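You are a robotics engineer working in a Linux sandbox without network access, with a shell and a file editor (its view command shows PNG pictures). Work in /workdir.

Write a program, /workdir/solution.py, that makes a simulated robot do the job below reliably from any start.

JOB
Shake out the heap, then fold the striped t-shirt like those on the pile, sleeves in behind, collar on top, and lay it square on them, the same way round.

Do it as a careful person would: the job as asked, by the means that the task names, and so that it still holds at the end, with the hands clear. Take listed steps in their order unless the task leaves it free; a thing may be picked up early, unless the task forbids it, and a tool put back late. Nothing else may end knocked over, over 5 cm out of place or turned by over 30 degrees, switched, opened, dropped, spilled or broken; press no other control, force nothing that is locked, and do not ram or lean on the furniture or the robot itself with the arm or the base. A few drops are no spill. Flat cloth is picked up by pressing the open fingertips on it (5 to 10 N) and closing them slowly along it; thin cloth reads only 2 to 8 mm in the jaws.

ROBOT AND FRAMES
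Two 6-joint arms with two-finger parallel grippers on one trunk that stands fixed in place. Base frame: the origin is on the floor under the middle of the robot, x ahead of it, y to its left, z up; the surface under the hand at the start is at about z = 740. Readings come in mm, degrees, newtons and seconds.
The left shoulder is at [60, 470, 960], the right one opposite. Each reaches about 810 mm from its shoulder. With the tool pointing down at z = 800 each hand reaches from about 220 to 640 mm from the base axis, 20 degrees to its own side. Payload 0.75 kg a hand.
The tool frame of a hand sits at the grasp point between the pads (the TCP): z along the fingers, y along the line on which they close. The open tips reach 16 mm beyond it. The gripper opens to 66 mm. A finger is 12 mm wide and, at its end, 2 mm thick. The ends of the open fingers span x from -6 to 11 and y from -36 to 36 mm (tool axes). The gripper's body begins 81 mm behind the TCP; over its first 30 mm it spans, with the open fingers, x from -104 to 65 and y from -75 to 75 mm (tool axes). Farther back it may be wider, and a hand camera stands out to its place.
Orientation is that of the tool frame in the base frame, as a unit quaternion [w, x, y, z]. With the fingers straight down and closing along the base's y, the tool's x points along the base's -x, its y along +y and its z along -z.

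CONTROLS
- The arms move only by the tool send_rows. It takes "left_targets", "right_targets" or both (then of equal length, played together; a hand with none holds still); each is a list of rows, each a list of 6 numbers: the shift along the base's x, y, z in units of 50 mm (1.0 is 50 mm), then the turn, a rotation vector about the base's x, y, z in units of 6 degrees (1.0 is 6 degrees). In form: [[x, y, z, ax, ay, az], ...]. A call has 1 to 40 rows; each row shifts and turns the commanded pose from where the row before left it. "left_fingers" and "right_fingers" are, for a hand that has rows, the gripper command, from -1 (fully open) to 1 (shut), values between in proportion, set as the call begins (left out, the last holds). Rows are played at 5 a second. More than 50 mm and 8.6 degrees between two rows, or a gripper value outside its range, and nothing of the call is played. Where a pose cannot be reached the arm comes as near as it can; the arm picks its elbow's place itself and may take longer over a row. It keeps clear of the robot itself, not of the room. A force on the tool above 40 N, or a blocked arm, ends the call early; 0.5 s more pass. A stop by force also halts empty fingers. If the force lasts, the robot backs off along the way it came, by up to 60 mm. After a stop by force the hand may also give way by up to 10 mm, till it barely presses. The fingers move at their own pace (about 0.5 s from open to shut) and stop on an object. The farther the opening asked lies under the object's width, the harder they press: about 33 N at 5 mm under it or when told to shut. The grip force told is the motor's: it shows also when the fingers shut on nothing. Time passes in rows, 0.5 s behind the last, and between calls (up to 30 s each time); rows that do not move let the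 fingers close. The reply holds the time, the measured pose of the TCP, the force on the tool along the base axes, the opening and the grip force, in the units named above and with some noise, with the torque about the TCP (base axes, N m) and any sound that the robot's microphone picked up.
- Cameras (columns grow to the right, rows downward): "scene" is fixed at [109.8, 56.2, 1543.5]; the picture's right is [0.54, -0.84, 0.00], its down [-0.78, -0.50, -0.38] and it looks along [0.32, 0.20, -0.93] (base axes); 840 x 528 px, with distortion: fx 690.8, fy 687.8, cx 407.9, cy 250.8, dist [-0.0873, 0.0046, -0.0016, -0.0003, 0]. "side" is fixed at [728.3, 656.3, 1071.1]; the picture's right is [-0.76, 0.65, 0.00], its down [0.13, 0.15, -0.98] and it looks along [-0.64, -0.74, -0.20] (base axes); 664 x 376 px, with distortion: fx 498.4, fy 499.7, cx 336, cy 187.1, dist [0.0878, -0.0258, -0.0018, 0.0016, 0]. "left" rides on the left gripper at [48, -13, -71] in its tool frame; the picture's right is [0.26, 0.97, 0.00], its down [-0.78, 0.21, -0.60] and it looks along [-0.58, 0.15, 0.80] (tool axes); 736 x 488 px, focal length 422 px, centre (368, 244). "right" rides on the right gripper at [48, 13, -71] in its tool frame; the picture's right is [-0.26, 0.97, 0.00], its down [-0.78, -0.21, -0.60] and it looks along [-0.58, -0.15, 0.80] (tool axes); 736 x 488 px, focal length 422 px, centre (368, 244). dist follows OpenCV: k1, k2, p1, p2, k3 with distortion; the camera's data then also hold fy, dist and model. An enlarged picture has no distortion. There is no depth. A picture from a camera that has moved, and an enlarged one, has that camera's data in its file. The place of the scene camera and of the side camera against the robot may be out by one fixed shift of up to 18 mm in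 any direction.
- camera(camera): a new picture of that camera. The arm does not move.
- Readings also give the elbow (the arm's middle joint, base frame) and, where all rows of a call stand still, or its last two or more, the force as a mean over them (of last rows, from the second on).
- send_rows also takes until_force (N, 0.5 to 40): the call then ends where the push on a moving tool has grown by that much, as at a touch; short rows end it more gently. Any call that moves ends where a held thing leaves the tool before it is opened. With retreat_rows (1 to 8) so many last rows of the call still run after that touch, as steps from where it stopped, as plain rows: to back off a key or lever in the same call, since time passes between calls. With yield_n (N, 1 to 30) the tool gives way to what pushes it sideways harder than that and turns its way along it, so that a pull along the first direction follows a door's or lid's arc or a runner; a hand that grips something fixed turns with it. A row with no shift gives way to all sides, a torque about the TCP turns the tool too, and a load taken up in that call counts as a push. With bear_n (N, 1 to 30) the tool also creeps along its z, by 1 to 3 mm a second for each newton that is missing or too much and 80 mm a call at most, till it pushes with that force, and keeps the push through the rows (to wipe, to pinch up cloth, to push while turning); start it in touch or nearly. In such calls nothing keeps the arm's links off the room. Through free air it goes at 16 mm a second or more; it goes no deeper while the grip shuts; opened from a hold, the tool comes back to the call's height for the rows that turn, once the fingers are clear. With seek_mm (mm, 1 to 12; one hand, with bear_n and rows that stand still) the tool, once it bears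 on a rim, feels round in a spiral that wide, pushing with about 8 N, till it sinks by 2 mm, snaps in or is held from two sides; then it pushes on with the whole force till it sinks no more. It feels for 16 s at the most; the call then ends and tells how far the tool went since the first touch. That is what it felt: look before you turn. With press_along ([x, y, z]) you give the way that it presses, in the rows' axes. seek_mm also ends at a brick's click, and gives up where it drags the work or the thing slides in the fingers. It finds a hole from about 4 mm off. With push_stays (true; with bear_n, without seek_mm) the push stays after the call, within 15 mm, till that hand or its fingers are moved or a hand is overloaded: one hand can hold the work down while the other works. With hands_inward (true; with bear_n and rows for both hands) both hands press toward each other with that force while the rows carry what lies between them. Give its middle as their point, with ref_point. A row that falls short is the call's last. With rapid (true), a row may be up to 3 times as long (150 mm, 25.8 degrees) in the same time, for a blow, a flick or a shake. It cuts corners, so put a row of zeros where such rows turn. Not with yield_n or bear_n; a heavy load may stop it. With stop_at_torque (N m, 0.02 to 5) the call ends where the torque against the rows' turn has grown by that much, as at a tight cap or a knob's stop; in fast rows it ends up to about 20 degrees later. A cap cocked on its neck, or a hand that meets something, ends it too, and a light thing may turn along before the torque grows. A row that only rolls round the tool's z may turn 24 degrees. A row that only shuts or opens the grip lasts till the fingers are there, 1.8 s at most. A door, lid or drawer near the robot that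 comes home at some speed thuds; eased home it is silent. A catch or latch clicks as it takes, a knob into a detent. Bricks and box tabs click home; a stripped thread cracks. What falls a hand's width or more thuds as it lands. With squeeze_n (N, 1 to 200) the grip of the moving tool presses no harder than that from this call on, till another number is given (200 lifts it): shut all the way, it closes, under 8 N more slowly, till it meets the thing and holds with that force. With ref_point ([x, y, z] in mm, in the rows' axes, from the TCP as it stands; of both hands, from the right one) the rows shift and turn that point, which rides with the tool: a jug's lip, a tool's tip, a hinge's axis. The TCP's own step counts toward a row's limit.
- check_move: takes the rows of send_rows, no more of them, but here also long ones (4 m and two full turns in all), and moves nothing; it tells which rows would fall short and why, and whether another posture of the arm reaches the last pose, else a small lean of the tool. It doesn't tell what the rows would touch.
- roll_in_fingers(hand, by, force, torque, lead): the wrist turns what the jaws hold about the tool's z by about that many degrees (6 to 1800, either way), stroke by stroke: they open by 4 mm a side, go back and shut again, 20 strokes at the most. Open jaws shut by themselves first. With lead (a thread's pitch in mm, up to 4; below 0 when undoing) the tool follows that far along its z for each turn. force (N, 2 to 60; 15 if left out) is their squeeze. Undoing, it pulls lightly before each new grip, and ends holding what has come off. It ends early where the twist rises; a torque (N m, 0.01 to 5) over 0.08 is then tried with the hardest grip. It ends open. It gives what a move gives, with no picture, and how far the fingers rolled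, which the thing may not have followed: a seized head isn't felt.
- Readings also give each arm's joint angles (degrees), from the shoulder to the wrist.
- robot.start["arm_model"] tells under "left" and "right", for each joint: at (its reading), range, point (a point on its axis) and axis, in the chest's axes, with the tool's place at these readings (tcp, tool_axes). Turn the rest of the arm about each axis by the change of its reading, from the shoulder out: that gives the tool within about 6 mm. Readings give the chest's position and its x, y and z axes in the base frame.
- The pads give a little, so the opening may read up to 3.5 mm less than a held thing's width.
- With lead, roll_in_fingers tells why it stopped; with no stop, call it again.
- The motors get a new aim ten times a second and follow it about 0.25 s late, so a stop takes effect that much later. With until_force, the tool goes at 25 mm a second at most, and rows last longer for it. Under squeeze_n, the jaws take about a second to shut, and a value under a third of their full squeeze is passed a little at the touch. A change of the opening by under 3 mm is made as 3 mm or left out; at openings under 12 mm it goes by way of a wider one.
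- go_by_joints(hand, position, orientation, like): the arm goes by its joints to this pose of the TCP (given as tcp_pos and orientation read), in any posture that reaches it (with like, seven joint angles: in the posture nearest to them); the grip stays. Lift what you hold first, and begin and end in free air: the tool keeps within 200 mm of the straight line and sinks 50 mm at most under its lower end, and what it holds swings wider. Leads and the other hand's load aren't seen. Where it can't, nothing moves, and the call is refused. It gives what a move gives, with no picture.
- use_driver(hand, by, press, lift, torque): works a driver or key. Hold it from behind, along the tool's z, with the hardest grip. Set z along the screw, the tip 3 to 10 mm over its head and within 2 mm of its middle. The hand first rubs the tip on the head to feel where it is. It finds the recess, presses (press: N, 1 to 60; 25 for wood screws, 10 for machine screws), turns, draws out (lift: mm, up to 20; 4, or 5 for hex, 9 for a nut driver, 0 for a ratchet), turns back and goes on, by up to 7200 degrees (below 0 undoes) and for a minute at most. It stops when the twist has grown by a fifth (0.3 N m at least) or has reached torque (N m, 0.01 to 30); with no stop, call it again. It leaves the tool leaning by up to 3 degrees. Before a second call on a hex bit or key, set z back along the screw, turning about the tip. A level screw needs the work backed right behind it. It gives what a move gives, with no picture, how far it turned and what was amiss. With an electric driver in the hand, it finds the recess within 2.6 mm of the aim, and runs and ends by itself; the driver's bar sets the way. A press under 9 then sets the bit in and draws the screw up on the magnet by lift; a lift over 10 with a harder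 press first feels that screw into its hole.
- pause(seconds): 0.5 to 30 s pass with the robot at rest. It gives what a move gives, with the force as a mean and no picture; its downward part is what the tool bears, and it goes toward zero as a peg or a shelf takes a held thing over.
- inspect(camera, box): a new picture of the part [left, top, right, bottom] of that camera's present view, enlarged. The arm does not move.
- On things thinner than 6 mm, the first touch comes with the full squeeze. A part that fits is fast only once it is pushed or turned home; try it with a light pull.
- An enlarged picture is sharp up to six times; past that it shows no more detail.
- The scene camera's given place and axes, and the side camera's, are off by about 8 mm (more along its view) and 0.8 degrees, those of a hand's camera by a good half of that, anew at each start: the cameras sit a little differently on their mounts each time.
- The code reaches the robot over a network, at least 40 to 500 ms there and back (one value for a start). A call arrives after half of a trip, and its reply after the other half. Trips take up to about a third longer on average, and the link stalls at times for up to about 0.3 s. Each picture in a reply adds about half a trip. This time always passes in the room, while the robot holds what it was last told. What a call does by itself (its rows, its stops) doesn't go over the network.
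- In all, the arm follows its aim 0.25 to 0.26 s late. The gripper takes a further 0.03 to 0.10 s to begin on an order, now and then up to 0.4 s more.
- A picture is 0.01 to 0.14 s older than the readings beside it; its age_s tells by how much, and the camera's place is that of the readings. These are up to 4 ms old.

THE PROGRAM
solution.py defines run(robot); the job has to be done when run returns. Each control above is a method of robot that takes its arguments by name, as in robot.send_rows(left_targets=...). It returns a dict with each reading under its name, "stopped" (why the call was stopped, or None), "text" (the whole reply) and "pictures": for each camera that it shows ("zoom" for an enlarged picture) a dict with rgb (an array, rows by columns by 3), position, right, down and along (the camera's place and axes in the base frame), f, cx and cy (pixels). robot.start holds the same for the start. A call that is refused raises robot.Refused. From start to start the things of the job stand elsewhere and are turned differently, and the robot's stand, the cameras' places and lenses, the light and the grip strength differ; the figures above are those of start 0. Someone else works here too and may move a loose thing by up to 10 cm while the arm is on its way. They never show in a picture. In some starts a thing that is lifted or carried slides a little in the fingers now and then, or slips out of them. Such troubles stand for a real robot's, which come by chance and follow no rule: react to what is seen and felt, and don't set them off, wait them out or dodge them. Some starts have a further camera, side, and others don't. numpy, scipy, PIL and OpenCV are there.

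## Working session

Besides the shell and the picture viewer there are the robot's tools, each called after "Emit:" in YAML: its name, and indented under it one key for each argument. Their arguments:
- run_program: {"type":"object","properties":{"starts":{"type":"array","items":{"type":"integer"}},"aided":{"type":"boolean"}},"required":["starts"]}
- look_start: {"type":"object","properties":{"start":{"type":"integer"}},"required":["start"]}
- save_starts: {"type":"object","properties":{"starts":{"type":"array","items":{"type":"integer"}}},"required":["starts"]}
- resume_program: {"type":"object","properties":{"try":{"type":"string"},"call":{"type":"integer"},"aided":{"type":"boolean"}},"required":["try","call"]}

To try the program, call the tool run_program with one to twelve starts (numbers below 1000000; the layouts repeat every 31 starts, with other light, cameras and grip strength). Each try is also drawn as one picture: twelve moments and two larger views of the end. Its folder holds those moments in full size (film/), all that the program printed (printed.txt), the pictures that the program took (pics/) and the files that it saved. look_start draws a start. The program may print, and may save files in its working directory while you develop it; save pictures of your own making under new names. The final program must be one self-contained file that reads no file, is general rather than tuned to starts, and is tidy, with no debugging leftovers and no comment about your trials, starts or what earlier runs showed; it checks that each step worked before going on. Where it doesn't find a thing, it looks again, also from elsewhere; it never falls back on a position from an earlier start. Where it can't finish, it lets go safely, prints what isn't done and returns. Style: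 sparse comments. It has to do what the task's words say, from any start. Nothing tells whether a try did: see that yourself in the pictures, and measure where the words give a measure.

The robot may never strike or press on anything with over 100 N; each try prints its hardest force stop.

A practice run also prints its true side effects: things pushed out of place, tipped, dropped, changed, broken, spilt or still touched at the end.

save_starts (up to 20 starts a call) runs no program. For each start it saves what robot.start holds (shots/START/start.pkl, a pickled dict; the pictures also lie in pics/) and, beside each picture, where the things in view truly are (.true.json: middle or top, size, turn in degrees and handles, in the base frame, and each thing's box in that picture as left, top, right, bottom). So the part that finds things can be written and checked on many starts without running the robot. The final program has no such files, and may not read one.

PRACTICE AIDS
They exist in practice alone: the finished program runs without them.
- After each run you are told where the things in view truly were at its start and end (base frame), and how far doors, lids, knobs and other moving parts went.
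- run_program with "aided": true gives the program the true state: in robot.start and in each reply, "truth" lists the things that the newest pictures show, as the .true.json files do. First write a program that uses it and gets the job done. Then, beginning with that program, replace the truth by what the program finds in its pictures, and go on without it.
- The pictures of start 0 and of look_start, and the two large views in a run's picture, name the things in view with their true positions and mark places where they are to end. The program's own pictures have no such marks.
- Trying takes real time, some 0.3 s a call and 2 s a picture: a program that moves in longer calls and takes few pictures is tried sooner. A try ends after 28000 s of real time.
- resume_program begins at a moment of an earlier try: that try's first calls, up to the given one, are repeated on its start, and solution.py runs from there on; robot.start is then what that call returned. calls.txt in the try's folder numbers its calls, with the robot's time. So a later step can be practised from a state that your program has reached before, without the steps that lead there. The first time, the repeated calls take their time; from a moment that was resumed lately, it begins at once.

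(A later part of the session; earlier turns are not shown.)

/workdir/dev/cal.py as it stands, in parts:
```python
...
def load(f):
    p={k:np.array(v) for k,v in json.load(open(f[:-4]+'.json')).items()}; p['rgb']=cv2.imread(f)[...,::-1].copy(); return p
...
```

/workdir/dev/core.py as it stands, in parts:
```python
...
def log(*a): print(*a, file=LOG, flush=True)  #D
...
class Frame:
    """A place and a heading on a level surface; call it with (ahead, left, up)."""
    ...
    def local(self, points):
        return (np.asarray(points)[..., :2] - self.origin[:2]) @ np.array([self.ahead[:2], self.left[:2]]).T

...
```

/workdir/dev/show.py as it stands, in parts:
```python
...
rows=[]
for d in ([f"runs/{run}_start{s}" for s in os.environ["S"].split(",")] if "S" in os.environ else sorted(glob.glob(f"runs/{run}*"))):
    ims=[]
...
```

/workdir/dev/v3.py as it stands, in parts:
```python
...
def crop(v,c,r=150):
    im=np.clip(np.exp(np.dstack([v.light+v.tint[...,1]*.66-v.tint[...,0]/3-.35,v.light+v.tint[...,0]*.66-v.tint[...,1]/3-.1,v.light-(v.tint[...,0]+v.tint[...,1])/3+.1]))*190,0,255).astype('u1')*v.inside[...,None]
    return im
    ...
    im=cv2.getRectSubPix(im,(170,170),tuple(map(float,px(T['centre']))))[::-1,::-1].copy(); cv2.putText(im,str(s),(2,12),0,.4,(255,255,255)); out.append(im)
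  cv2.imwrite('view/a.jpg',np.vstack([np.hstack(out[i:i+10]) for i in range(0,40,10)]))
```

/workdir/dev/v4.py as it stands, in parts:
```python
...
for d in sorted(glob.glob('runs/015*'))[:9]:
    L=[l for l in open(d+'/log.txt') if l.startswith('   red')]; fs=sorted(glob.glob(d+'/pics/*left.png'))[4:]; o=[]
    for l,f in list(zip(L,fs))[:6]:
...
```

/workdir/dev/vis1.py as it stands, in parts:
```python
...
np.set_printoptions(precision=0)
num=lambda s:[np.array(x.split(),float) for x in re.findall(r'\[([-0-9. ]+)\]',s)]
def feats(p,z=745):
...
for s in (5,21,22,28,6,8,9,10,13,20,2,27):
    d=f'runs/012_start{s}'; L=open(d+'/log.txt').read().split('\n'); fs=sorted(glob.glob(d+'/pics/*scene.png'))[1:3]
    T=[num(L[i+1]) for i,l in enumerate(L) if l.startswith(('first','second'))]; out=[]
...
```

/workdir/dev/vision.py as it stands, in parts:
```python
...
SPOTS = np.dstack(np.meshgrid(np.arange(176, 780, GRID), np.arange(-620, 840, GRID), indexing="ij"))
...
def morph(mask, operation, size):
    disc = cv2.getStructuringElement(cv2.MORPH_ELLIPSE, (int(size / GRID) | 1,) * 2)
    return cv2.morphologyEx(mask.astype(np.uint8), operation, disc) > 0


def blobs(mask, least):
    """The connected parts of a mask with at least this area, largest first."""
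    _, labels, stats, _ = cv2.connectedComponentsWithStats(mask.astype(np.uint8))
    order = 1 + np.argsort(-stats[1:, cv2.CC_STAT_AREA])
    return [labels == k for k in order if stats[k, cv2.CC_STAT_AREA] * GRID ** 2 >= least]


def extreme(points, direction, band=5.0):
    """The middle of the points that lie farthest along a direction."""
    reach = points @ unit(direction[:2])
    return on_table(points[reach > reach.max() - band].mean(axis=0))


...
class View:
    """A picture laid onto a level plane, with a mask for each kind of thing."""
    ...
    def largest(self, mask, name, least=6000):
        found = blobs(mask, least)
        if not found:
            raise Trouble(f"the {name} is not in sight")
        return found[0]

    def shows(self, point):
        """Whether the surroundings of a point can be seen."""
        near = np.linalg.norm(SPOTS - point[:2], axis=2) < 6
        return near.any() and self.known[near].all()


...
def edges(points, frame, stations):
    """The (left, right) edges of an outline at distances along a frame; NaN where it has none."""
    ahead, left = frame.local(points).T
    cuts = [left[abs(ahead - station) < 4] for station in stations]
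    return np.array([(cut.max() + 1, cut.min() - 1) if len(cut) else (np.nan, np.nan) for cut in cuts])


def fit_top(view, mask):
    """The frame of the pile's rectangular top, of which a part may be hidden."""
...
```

```bash
cd /workdir; cat > dev/v5.py <<'E'
from v3 import *
num=lambda s:[np.array(x.split(),float) for x in re.findall(r'\[([-0-9. ]+)\]',s)]
np.set_printoptions(precision=0)
out=[]
for run in ('014','012'):
  for s in (5,8,9,10,13,20,2,6,21,22,27,28):
    d=f'runs/{run}_start{s}'; L=open(d+'/log.txt').read().split('\n'); fs=sorted(glob.glob(d+'/pics/*scene.png'))[1:4]
    T=[num(L[i+1]) for i,l in enumerate(L) if l.startswith(('first','second','strip'))]
    v=View(load(fs[0]),746); P=SPOTS[v.largest(v.shirt,'s')]
    H=[extreme(P,np.array([-1,k])) for k in (1,-1)]; e=np.mean([T[0][i]-H[i] for i in (0,1)],0)[:2]
    w1=np.linalg.norm(H[0]-H[1]); a1=len(P)*4//1000; len1=np.percentile(P[abs(P[:,1]-(H[0][1]+H[1][1])/2)<60,0],99.5)-(H[0][0]+H[1][0])/2
    v=View(load(fs[1]),746,e); m=v.largest(v.shirt,'s'); P=SPOTS[m]; H=[extreme(P,np.array([-1,k])) for k in (1,-1)]
    st=np.arange(300,470,8.); E=edges(P,Frame((0,0),0),st); k=np.polyfit(st,E.mean(1),1)
    neck=T[1][4]; F=Frame((neck[0],np.polyval(k,neck[0])),np.degrees(k[0])); Q=F.local(P); mid=Q[abs(Q[:,1])<70]
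    col=m&(v.light<-0.85); cb=blobs(morph(col,cv2.MORPH_OPEN,6),300); C=F.local(SPOTS[cb[0]]) if cb else np.zeros((1,2))
    o=f'{run} {s} e{e} first w{w1:.0f} a{a1} l{len1:.0f} | hem{np.percentile(mid[:,0],0.3):.0f} end{np.percentile(mid[:,0],99.7):.0f} W{np.mean(E[:,0]-E[:,1]):.0f} a{F.angle:.1f} neck{F.local(neck)[1]:.0f} collar{np.percentile(C,[1,99],axis=0).T.ravel()} x{neck[0]:.0f}'
    im=crop(v,None); im[col]=(0,0,255); out.append(im[:270,180:440][::-1,::-1])
    if run=='014':
        v=View(load(fs[2]),752,e); P=SPOTS[v.largest(v.shirt,'s')]; E=edges(P,F,np.array([-370,-290,-205,-120,-50])); o+=f' strip{E[:,0]-E[:,1]} c{E.mean(1)}'
    print(o)
cv2.imwrite('view/a.jpg',np.vstack([np.hstack(out[i:i+6]) for i in range(0,12,6)]))
E
python3 dev/v5.py; grep -h -m1 '^high' runs/014*/log.txt | cut -c20-170
```

```text
014 5 e[-21.  -1.] first w307 a100 l283 | hem-421 end2 W324 a-1.2 neck-5 collar[0. 0. 0. 0.] x631 strip[168. 176. 186. 186. 184.] c[ 1. -6. -5. -7. -4.]
014 8 e[ 4. 19.] first w306 a102 l299 | hem-418 end-93 W320 a-1.6 neck-7 collar[0. 0. 0. 0.] x634 strip[176. 176. 180. 182.  nan] c[-3.  2.  2. -1. nan]
014 9 e[  3. -20.] first w306 a98 l276 | hem-429 end-7 W318 a-4.0 neck4 collar[0. 0. 0. 0.] x635 strip[161. 170. 176. 181. 177.] c[-0.  5.  9.  9.  4.]
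014 10 e[-11.   3.] first w312 a100 l284 | hem-421 end2 W325 a1.8 neck-11 collar[0. 0. 0. 0.] x627 strip[170. 174. 184. 180. 178.] c[ 0.  2. -0. -1. -6.]
014 13 e[ -4. -13.] first w307 a101 l285 | hem-427 end-1 W325 a2.0 neck-4 collar[0. 0. 0. 0.] x637 strip[162. 170. 178. 184. 184.] c[-5. -6. -7. -5. -9.]
014 20 e[19.  1.] first w310 a99 l287 | hem-424 end-3 W322 a1.2 neck-9 collar[0. 0. 0. 0.] x636 strip[174. 184. 188. 188. 176.] c[-5. -4. -1. -3. -7.]
014 2 e[ -7. -15.] first w304 a95 l280 | hem-419 end-75 W319 a0.3 neck-4 collar[0. 0. 0. 0.] x631 strip[146. 222. 170. 146.  nan] c[ -4. -36.  -5.   5.  nan]
014 6 e[-11.  -3.] first w305 a99 l282 | hem-422 end1 W323 a1.6 neck-9 collar[0. 0. 0. 0.] x634 strip[166. 174. 178. 192. 180.] c[-4. -0.  1. -4. -4.]
014 21 e[-9. -5.] first w304 a100 l281 | hem-425 end-3 W321 a-0.4 neck-10 collar[0. 0. 0. 0.] x633 strip[162. 160. 162. 168. 172.] c[2. 6. 7. 3. 1.]
014 22 e[ 4. -4.] first w312 a106 l292 | hem-426 end8 W329 a1.1 neck-5 collar[0. 0. 0. 0.] x637 strip[142. 158. 170. 180. 190.] c[11. 12. 10.  7.  1.]
014 27 e[-16.   9.] first w301 a97 l279 | hem-420 end-8 W316 a-5.2 neck12 collar[0. 0. 0. 0.] x628 strip[145. 153. 161. 173. 181.] c[-3.  5.  8.  8.  6.]
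014 28 e[-8. 22.] first w307 a96 l277 | hem-421 end-33 W321 a1.3 neck-14 collar[0. 0. 0. 0.] x634 strip[170. 172. 180. 180.  84.] c[-0. -1.  1. -1. 41.]
012 5 e[-21.  -1.] first w307 a100 l283 | hem-418 end2 W324 a-1.5 neck-2 collar[0. 0. 0. 0.] x617
012 8 e[ 4. 19.] first w304 a100 l294 | hem-422 end-79 W324 a-1.8 neck5 collar[0. 0. 0. 0.] x624
012 9 e[  2. -21.] first w304 a97 l275 | hem-429 end-8 W326 a-4.6 neck7 collar[0. 0. 0. 0.] x622
012 10 e[-11.   2.] first w311 a100 l284 | hem-426 end-0 W329 a2.6 neck-10 collar[0. 0. 0. 0.] x622
012 13 e[ -4. -14.] first w308 a102 l284 | hem-425 end1 W325 a-1.5 neck10 collar[0. 0. 0. 0.] x627
012 20 e[19.  1.] first w310 a99 l287 | hem-426 end-2 W328 a0.0 neck-4 collar[0. 0. 0. 0.] x624
012 2 e[ -7. -13.] first w306 a96 l278 | hem-418 end-67 W321 a-3.5 neck6 collar[0. 0. 0. 0.] x619
012 6 e[-10.  -2.] first w304 a99 l283 | hem-421 end2 W323 a4.2 neck-14 collar[0. 0. 0. 0.] x620
012 21 e[-8. -6.] first w304 a100 l282 | hem-424 end-4 W316 a1.1 neck-21 collar[0. 0. 0. 0.] x626
012 22 e[ 4. -4.] first w313 a106 l294 | hem-430 end7 W331 a-0.9 neck4 collar[0. 0. 0. 0.] x628
012 27 e[-16.  10.] first w302 a97 l281 | hem-424 end-13 W317 a-1.4 neck-12 collar[0. 0. 0. 0.] x619
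012 28 e[-9. 23.] first w304 a96 l279 | hem-425 end-33 W324 a-0.1 neck-13 collar[0. 0. 0. 0.] x627
 l:[ 428.  202. 1192.] e[-2. -3.  2.] F[-18.   7. -19.] w5.8 r:[ 434. -199. 1180.] e[  4.   6. -10.] F[-1.  3. -8.] w3.1
9 l:[ 431.  202. 1190.] e[ 1. -3. -0.] F[-15.   6. -15.] w4.4 r:[ 435. -199. 1177.] e[  5.   6. -13.] F[-0.  1. -8.] w3.4
 l:[ 428.  203. 1191.] e[-2. -2.  1.] F[-14.   4. -14.] w5.5 r:[ 436. -197. 1175.] e[  6.   8. -15.] F[ 0.  3. -7.] w3.4
2 l:[ 428.  202. 1191.] e[-2. -3.  1.] F[-15.   5. -15.] w4.2 r:[ 431. -201. 1190.] e[ 1.  4. -0.] F[-11.  -5. -14.] w3.6
0 l:[ 429.  205. 1192.] e[-1.  0.  2.] F[-14.   5. -15.] w3.7 r:[ 435. -195. 1176.] e[  5.  10. -14.] F[ 4.  4. -3.] w2.7
8 l:[ 429.  201. 1190.] e[-1. -4.  0.] F[-14.   5. -13.] w4.2 r:[ 433. -198. 1179.] e[  3.   7. -11.] F[-2.  1. -7.] w4.4
 l:[ 428.  203. 1189.] e[-2. -2. -1.] F[-15.   6. -16.] w4.1 r:[ 437. -198. 1179.] e[  7.   7. -11.] F[ -2.   1. -10.] w2.9
2 l:[ 428.  204. 1191.] e[-2. -1.  1.] F[-15.   6. -14.] w4.0 r:[ 434. -198. 1174.] e[  4.   7. -16.] F[-2.  2. -9.] w3.8
 l:[ 427.  204. 1191.] e[-3. -1.  1.] F[-14.   5. -14.] w4.1 r:[ 432. -198. 1180.] e[  2.   7. -10.] F[ -5.  -0. -11.] w3.0
 l:[ 431.  203. 1187.] e[ 1. -2. -3.] F[-12.   6. -12.] w4.0 r:[ 436. -197. 1178.] e[  6.   8. -12.] F[-1.  2. -8.] w3.1
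2 l:[ 429.  203. 1189.] e[-1. -2. -1.] F[-16.   7. -16.] w4.0 r:[ 436. -199. 1178.] e[  6.   6. -12.] F[-3. -0. -9.] w3.4
5 l:[ 429.  201. 1189.] e[-1. -4. -1.] F[-15.   6. -16.] w4.7 r:[ 436. -199. 1179.] e[  6.   6. -11.] F[ -3.   2. -10.] w4.3
```

View /workdir/view/a.jpg

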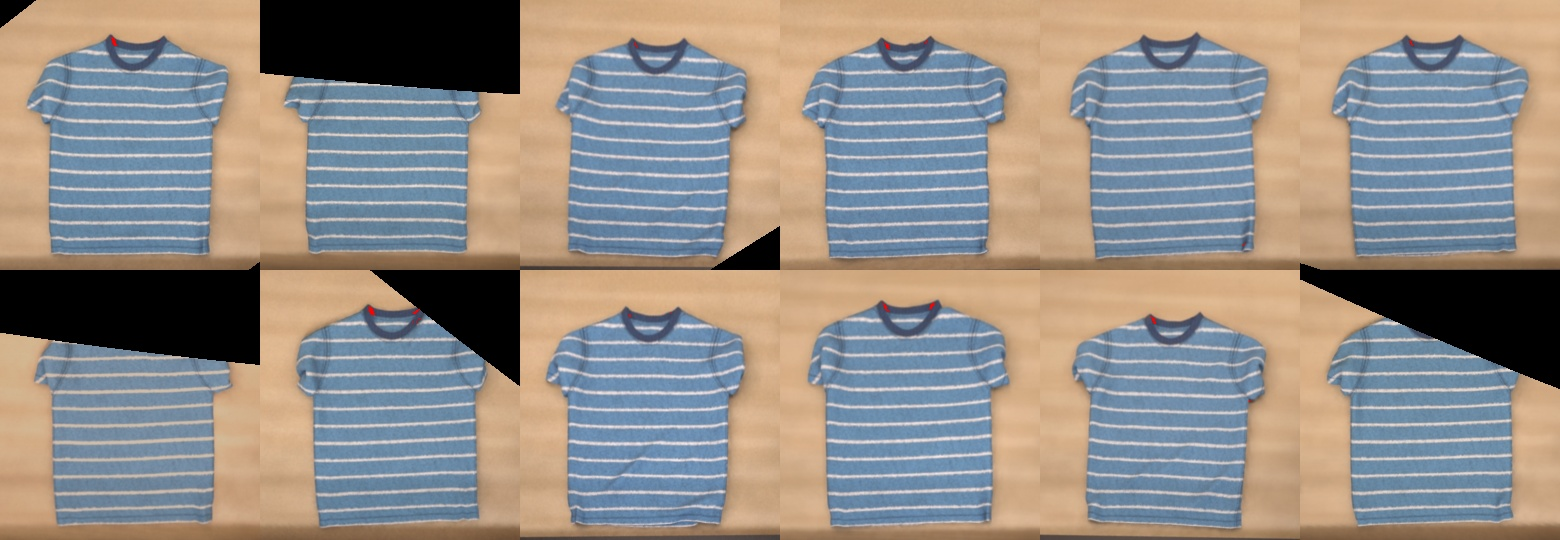

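```bash
cd /workdir; cat > dev/v6.py <<'E'
from v3 import *
num=lambda s:[np.array(x.split(),float) for x in re.findall(r'\[([-0-9. ]+)\]',s)]
np.set_printoptions(precision=0)
R=[]
for run in ('014','012'):
  for s in (5,8,9,10,13,20,2,6,21,22,27,28):
    d=f'runs/{run}_start{s}'; L=open(d+'/log.txt').read().split('\n'); fs=sorted(glob.glob(d+'/pics/*scene.png'))[1:]
    T=[num(L[i+1]) for i,l in enumerate(L) if l.startswith(('first','second','strip'))]
    v=View(load(fs[0]),746); P=SPOTS[v.largest(v.shirt,'s')]
    H=[extreme(P,np.array([-1,k])) for k in (1,-1)]; e=np.mean([T[0][i]-H[i] for i in (0,1)],0)[:2]
    v=View(load(fs[1]),746,e); m=v.largest(v.shirt,'s'); P=SPOTS[m]; neck=T[1][4]
    st=np.arange(240,neck[0]-8,8.); E=edges(P,Frame((0,0),0),st)
    ok=np.array([np.isfinite(a) and v.shows(np.array([x,a+12])) and v.shows(np.array([x,b-12])) for x,(a,b) in zip(st,E)])
    r=[]
    for top in (700,500):
      for damp in (1,.5,0):
        o=ok&(st<top); k=np.polyfit(st[o],E.mean(1)[o],1); xm=st[o].max(); r.append(np.polyval(k,xm)+damp*k[0]*(neck[0]-xm)-neck[1])
    R.append(r)
    if run=='014':
        l=v.light[m]; print(s,np.percentile(l,[1,2,3,5,20,50]).round(2).tolist(),end=' ')
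    if (run,s)==('014',13):
        v=View(load(fs[-2]),830,e); P=SPOTS[v.largest(v.shirt,'s')]; F=Frame((323,229),-8); print('\nbundle',np.percentile(F.local(P),[0.3,99.7],axis=0).T,edges(P,F,[-90,-45,0,45,80]).T)
        v=View(load(fs[-3]),806,e); print(fit_top(v,v.largest(v.red,'r')))
print(np.mean(R,0),np.std(R,0),np.abs(R-np.mean(R,0)).max(0))
E
python3 dev/v6.py
```

```text
5 [-0.73, -0.7, -0.49, -0.39, -0.27, -0.21] 8 [-0.43, -0.4, -0.37, -0.34, -0.28, -0.22] 9 [-0.7, -0.66, -0.47, -0.38, -0.27, -0.2] 10 [-0.73, -0.67, -0.46, -0.37, -0.26, -0.2] 13 [-0.69, -0.65, -0.45, -0.37, -0.25, -0.19] 
bundle [[-119.  106.]
 [-107.  112.]] [[  95.  105.  113.  117.  102.]
 [ -93.  -99. -107. -111. -106.]]
(315,236 @-11.1)
20 [-0.69, -0.64, -0.46, -0.37, -0.28, -0.2] 2 [-0.39, -0.36, -0.34, -0.31, -0.25, -0.2] 6 [-0.76, -0.71, -0.51, -0.41, -0.28, -0.22] 21 [-0.71, -0.67, -0.46, -0.37, -0.24, -0.19] 22 [-0.74, -0.7, -0.48, -0.36, -0.24, -0.19] 27 [-0.69, -0.64, -0.44, -0.36, -0.26, -0.2] 28 [-0.42, -0.38, -0.36, -0.32, -0.25, -0.21] [6. 5. 5. 7. 7. 7.] [8. 7. 7. 9. 8. 7.] [15. 15. 14. 20. 18. 15.]
```

```bash
cd /workdir
python3 - <<'E'
import cv2,numpy as np
a=cv2.imread('/workdir/runs/014_start13/pics/063_side.png'); b=cv2.imread('/workdir/runs/014_start13/pics/071_side.png'); c=cv2.imread('/workdir/runs/014_start13/pics/072_scene.png')
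import json
print(a.shape)
f=lambda im,x0,y0,w,h,k:cv2.resize(im[y0:y0+h,x0:x0+w],None,fx=k,fy=k,interpolation=cv2.INTER_CUBIC)
A=f(a,380,0,250,340,1.8); B=f(b,150,130,250,170,3.6); C=f(c,100,170,300,300,2.04)
cv2.imwrite('/workdir/view/a.jpg',np.hstack([A[:612],B[:612],C[:612]]))
E
```

```text
(376, 664, 3)
```

View /workdir/view/a.jpg

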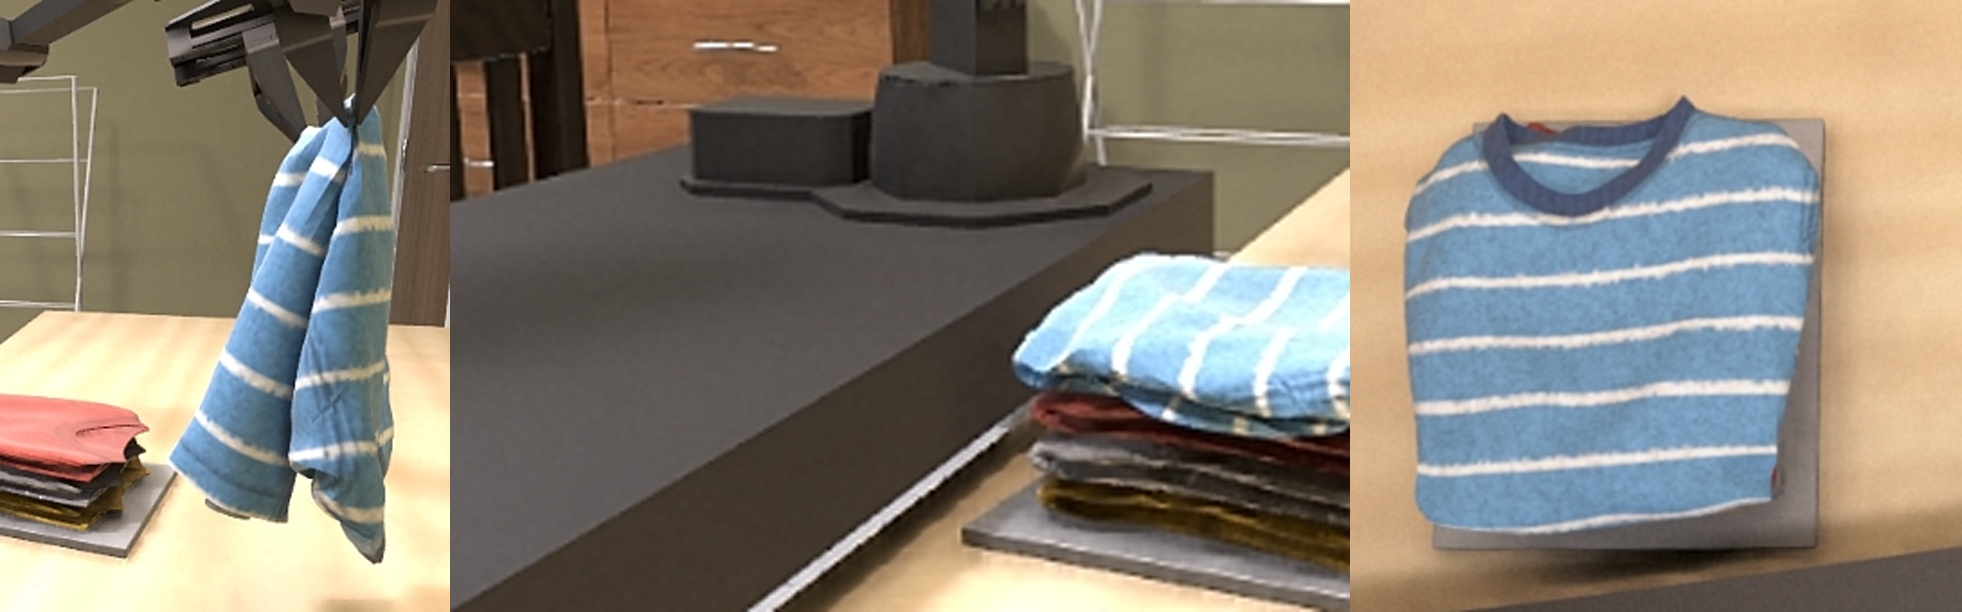

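```bash
cd /workdir; sed -n '/def cross_under/,/^def [a-z]*(/p' dev/e4.py | head -20; PER=4 python3 dev/show.py 008 200 scene "slice(-2,None)"
```

```text
def cross_under(b, F):
    a = F.L - 222
    P = {h: F(a, 70 * SIDE[h]) for h in HANDS}
    pinch(b, {h: (P[h], level(h, P[h], F.yaw - 90 * SIDE[h], prefer=20, slack=10)) for h in HANDS}, opening=36)
    pts = [(60, 80), (170, 200), (150, 160), (30, 50), (-30, 16)]
    b.path([{h: (F(a + d, 72 * SIDE[h], z), aim(h, F(a + d, 72 * SIDE[h], z), F.yaw - 90 * SIDE[h], (15, -22 * SIDE[h]))) for h in HANDS} for d, z in pts], step=35); b.say('crossed')
    release(b, HANDS, 24)


def blue(b, z=750):
```

View /workdir/view/m.jpg

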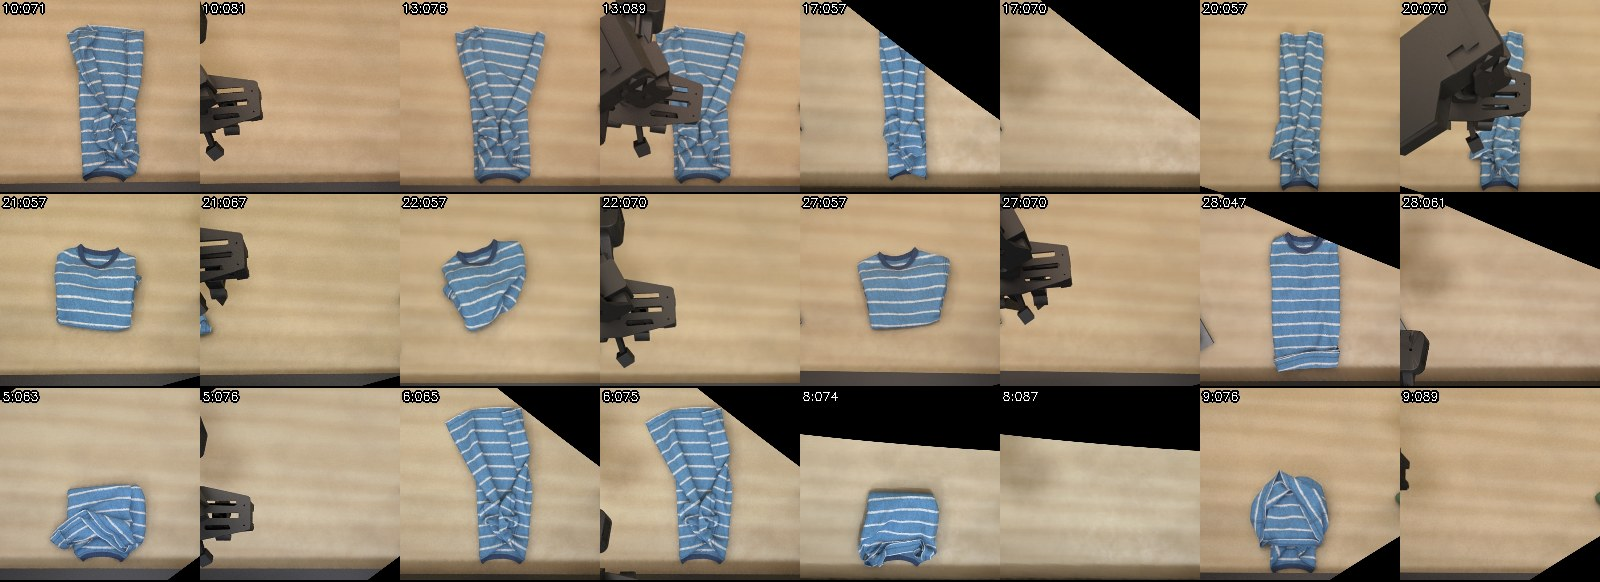

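```bash
cd /workdir; ls; ls dev; cat dev/core.py
```

```text
dev
pics
runs
shots
solution.py
start0
view
base.py
cal.py
cal2.py
core.py
cov.py
e2.py
e3.py
e4.py
e5.py
e6.py
e7.py
e8.py
e9.py
fake.py
heap.py
lay.py
mont.py
plate.py
prim.py
prim2.py
sheet.py
show.py
tiperr.py
v3.py
v4.py
v5.py
v6.py
vis0.py
vis1.py
vis2.py
vision.py
"""Shake out the striped t-shirt, fold it and lay it on the pile.

Lengths are mm and angles degrees, in the base frame. A pose is that of the fingertips.
"""
import time  #D
import cv2
import numpy as np
from scipy.optimize import least_squares, minimize
from scipy.spatial.transform import Rotation

TABLE = 740.0
HANDS = ("left", "right")
SIDE = {"left": 1.0, "right": -1.0}
UP = np.array([0.0, 0.0, 1.0])
TIP = 16.0
JAW = 66.0
PILE = (229.0, 189.0)
GRIPPER_BODY = np.array([[x, y * k, z] for x, y in ((65, 15), (20, 75), (-20, 75), (-104, 10))
                         for k in (-1, 1) for z in (-97, -127)], float)
np.set_printoptions(suppress=True, precision=0, linewidth=200)  #D
LOG = open("log.txt", "w")  #D
def log(*a): print(*a, file=LOG, flush=True)  #D
def truth(reply, name): return next((t for t in reply.get("truth") or [] if name in t["name"]), None)  #D


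class Trouble(Exception):
    """A step did not work."""


def unit(v):
    return np.asarray(v, float) / (np.linalg.norm(v) + 1e-12)


def heading(v):
    return float(np.degrees(np.arctan2(v[1], v[0])))


def way(angle):
    return np.array([np.cos(np.radians(angle)), np.sin(np.radians(angle)), 0.0])


def wrap(angle, span=360.0):
    return (angle + span / 2) % span - span / 2


def turned(rotvec):
    return cv2.Rodrigues(np.asarray(rotvec, float))[0]


def turn_between(start, end):
    return Rotation.from_matrix(end @ start.T).as_rotvec()


class Frame:
    """A place and a heading on a level surface; call it with (ahead, left, up)."""

    def __init__(self, origin, angle, z=TABLE):
        self.origin = np.array([origin[0], origin[1], z], float)
        self.angle = float(angle)
        self.ahead, self.left = way(angle), way(angle + 90)

    def __call__(self, ahead=0.0, left=0.0, up=0.0):
        return self.origin + self.ahead * ahead + self.left * left + UP * up

    def local(self, points):
        return (np.asarray(points)[..., :2] - self.origin[:2]) @ np.array([self.ahead[:2], self.left[:2]]).T

    def __repr__(self): return f"({self.origin[0]:.0f},{self.origin[1]:.0f} @{self.angle:.1f})"  #D


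def leaned(rot, lean, toward):
    return turned(way(toward - 90) * np.radians(lean)) @ rot


def tool(yaw=0.0, lean=0.0, toward=None):
    """The tool pointing down, turned by yaw, its tip leaning toward a heading (by default the yaw)."""
    return leaned(turned(UP * np.radians(yaw)) @ np.diag([-1.0, 1.0, -1.0]), lean, yaw if toward is None else toward)


def shoulder(hand):
    return np.array([60.0, 470.0 * SIDE[hand], 960.0])


def margin(hand, tip, rot):
    """About how far a pose lies inside the arm's reach."""
    upper_arm, forearm, wrist_to_tip = 305.9, 300.0, 215.7
    wrist = tip - rot[:, 2] * wrist_to_tip - shoulder(hand)
    out, dist = np.hypot(wrist[0], wrist[1]), np.linalg.norm(wrist)
    if dist > 604:
        return 604 - dist
    cosine = (upper_arm ** 2 + dist ** 2 - forearm ** 2) / (2 * upper_arm * dist)
    tilt = np.arctan2(out, wrist[2]) - np.arccos(np.clip(cosine, -1, 1))
    elbow = upper_arm * (np.sin(tilt) * unit([wrist[0], wrist[1], 0]) + np.cos(tilt) * UP)
    bend = np.degrees(np.arccos(np.clip(unit(wrist - elbow) @ rot[:, 2], -1, 1)))
    return min(604 - dist, (81.3 - np.degrees(tilt)) * 2, (126 - bend) * 3, out - 70)


def within_reach(hand, tip, rot, need=12.0):
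    """The orientation, tipped away from the shoulder as far as reaching the point needs."""
    away = unit(tip - shoulder(hand))
    axis = unit(np.cross(rot[:, 2], away))
    most = np.arccos(np.clip(rot[:, 2] @ away, -1, 1))
    tries = (turned(axis * angle) @ rot for angle in np.arange(0, most, 0.015))
    return next((r for r in tries if margin(hand, tip, r) >= need), turned(axis * most) @ rot)


def base_gap(tip, rot):
    """How far the gripper's body stays from the robot's own base plate."""
    body = tip + GRIPPER_BODY @ rot.T
    return np.maximum(body[:, 0] - 184, body[:, 2] - 847).min()


def level_grip(hand, tip, yaw, lean=0.0, slack=30):
    """The (yaw, lean) nearest to the wanted ones that reaches the point with both fingertips level."""
    pressed, need = tip - UP * 7, np.interp(tip[0], [280, 450], [12, 22])

    def cost(option):
        rot = tool(*option)
        lack = max(0.0, need - margin(hand, tip, rot)) + max(0.0, -base_gap(pressed, rot))
        return abs(option[0] - yaw) * 1.2 + abs(option[1] - lean) + 30 * lack

    return min(((yaw + off, tilt) for off in range(-slack, slack + 1, 5) for tilt in range(-32, 33, 2)), key=cost)


class Arms:
    def __init__(self, robot):
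        self.robot = robot
        self.last = robot.start
        self.aim = {h: self.pose(h) for h in HANDS}
        self.t0 = time.time()  #D

    def pose(self, hand):
        w, x, y, z = self.last[hand + "_orientation"]
        rot = Rotation.from_quat([x, y, z, w]).as_matrix()
        return np.array(self.last[hand + "_tcp_pos"], float) + rot[:, 2] * TIP, rot

    def width(self, hand):
        return self.last[hand + "_gripper_width"]

    def _between(self, start, end, step, turn):
        """Reachable poses on the straight way between two sets of poses."""
        spin = {h: turn_between(start[h][1], end[h][1]) for h in end}
        count = max(max(np.linalg.norm(end[h][0] - start[h][0]) / step, np.degrees(np.linalg.norm(spin[h])) / turn)
                    for h in end)
        count = max(1, int(np.ceil(count - 1e-6)))
        for k in range(1, count + 1):
            yield {h: (start[h][0] + (end[h][0] - start[h][0]) * k / count, turned(spin[h] * k / count) @ start[h][1])
                   for h in end}

    def path(self, points, step=44.0, opening=None, rapid=False):
        """Go through the points, each a dict of hand: (tip, orientation); a point may carry its own step."""
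        hands = [h for h in HANDS if any(h in p for p in points)]
        turn = 24.0 if rapid else 8.0
        rows = {h: [] for h in hands}
        wanted = {h: self.aim[h] for h in hands}
        for point in points:
            goal = {h: point.get(h, wanted[h]) for h in hands}
            pace = point.get("step", step)
            for poses in self._between(wanted, goal, pace, turn):
                poses = {h: (tip, within_reach(h, tip, rot)) for h, (tip, rot) in poses.items()}
                for row in list(self._between(dict(self.aim), poses, pace, turn)):
                    for h, (tip, rot) in row.items():
                        shift = tip - rot[:, 2] * TIP - self.aim[h][0] + self.aim[h][1][:, 2] * TIP
                        rows[h].append([*shift / 50, *np.degrees(turn_between(self.aim[h][1], rot)) / 6])
                        self.aim[h] = (tip, rot)
            wanted = goal
        extra = {"rapid": True} if rapid else {}
        if opening is not None:
            extra.update({h + "_fingers": 1 - 2 * opening / JAW for h in hands})
        for first in range(0, len(rows[hands[0]]), 40):
            self._send({h: rows[h][first:first + 40] for h in hands}, **extra)

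    def move(self, poses, **how):
        self.path([poses], **how)

    def _send(self, rows, **extra):
        self.last = self.robot.send_rows(**{h + "_targets": r for h, r in rows.items()}, **extra)
        if self.last["stopped"] or "out of reach" in self.last["text"]:
            self.say("!!")  #D
            for h in rows:
                self.aim[h] = self.pose(h)
            raise Trouble(f"a move was cut short ({self.last['stopped'] or 'out of reach'})")

    def fingers(self, hands, opening):
        self._send({h: [[0] * 6] for h in hands}, **{h + "_fingers": 1 - 2 * opening / JAW for h in hands})

    def wait(self, hands, rows):
        self._send({h: [[0] * 6] * rows for h in hands})

    def shifted(self, hands, by):
        return {h: (self.aim[h][0] + by, self.aim[h][1]) for h in hands}

    def say(self, tag=""):  #D
        r = self.last  #D
        log(f"{tag} t={r['t']} real={time.time()-self.t0:.0f}", *[f"{h[0]}:{self.pose(h)[0]} e{self.pose(h)[0]-self.aim[h][0]} F{np.array(r[h+'_ft_force'])} w{r[h+'_gripper_width']}" for h in HANDS])  #D
        extra = [l[:170] for l in r['text'].split('\n') if not l.startswith(('t:', 'left_', 'right_', 'chest', 'left joints', 'right joints', 'stops so'))]  #D
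        if extra: log('   ', extra)  #D
        s = truth(r, 'striped')  #D
        if s: log('    hem', *np.array(s['own_corners'][:2]), 'slv', *np.array(s['own_corners'][2:]), 'neck', np.array(s['neck']), s['lies_open'], s['top_z'])  #D
```

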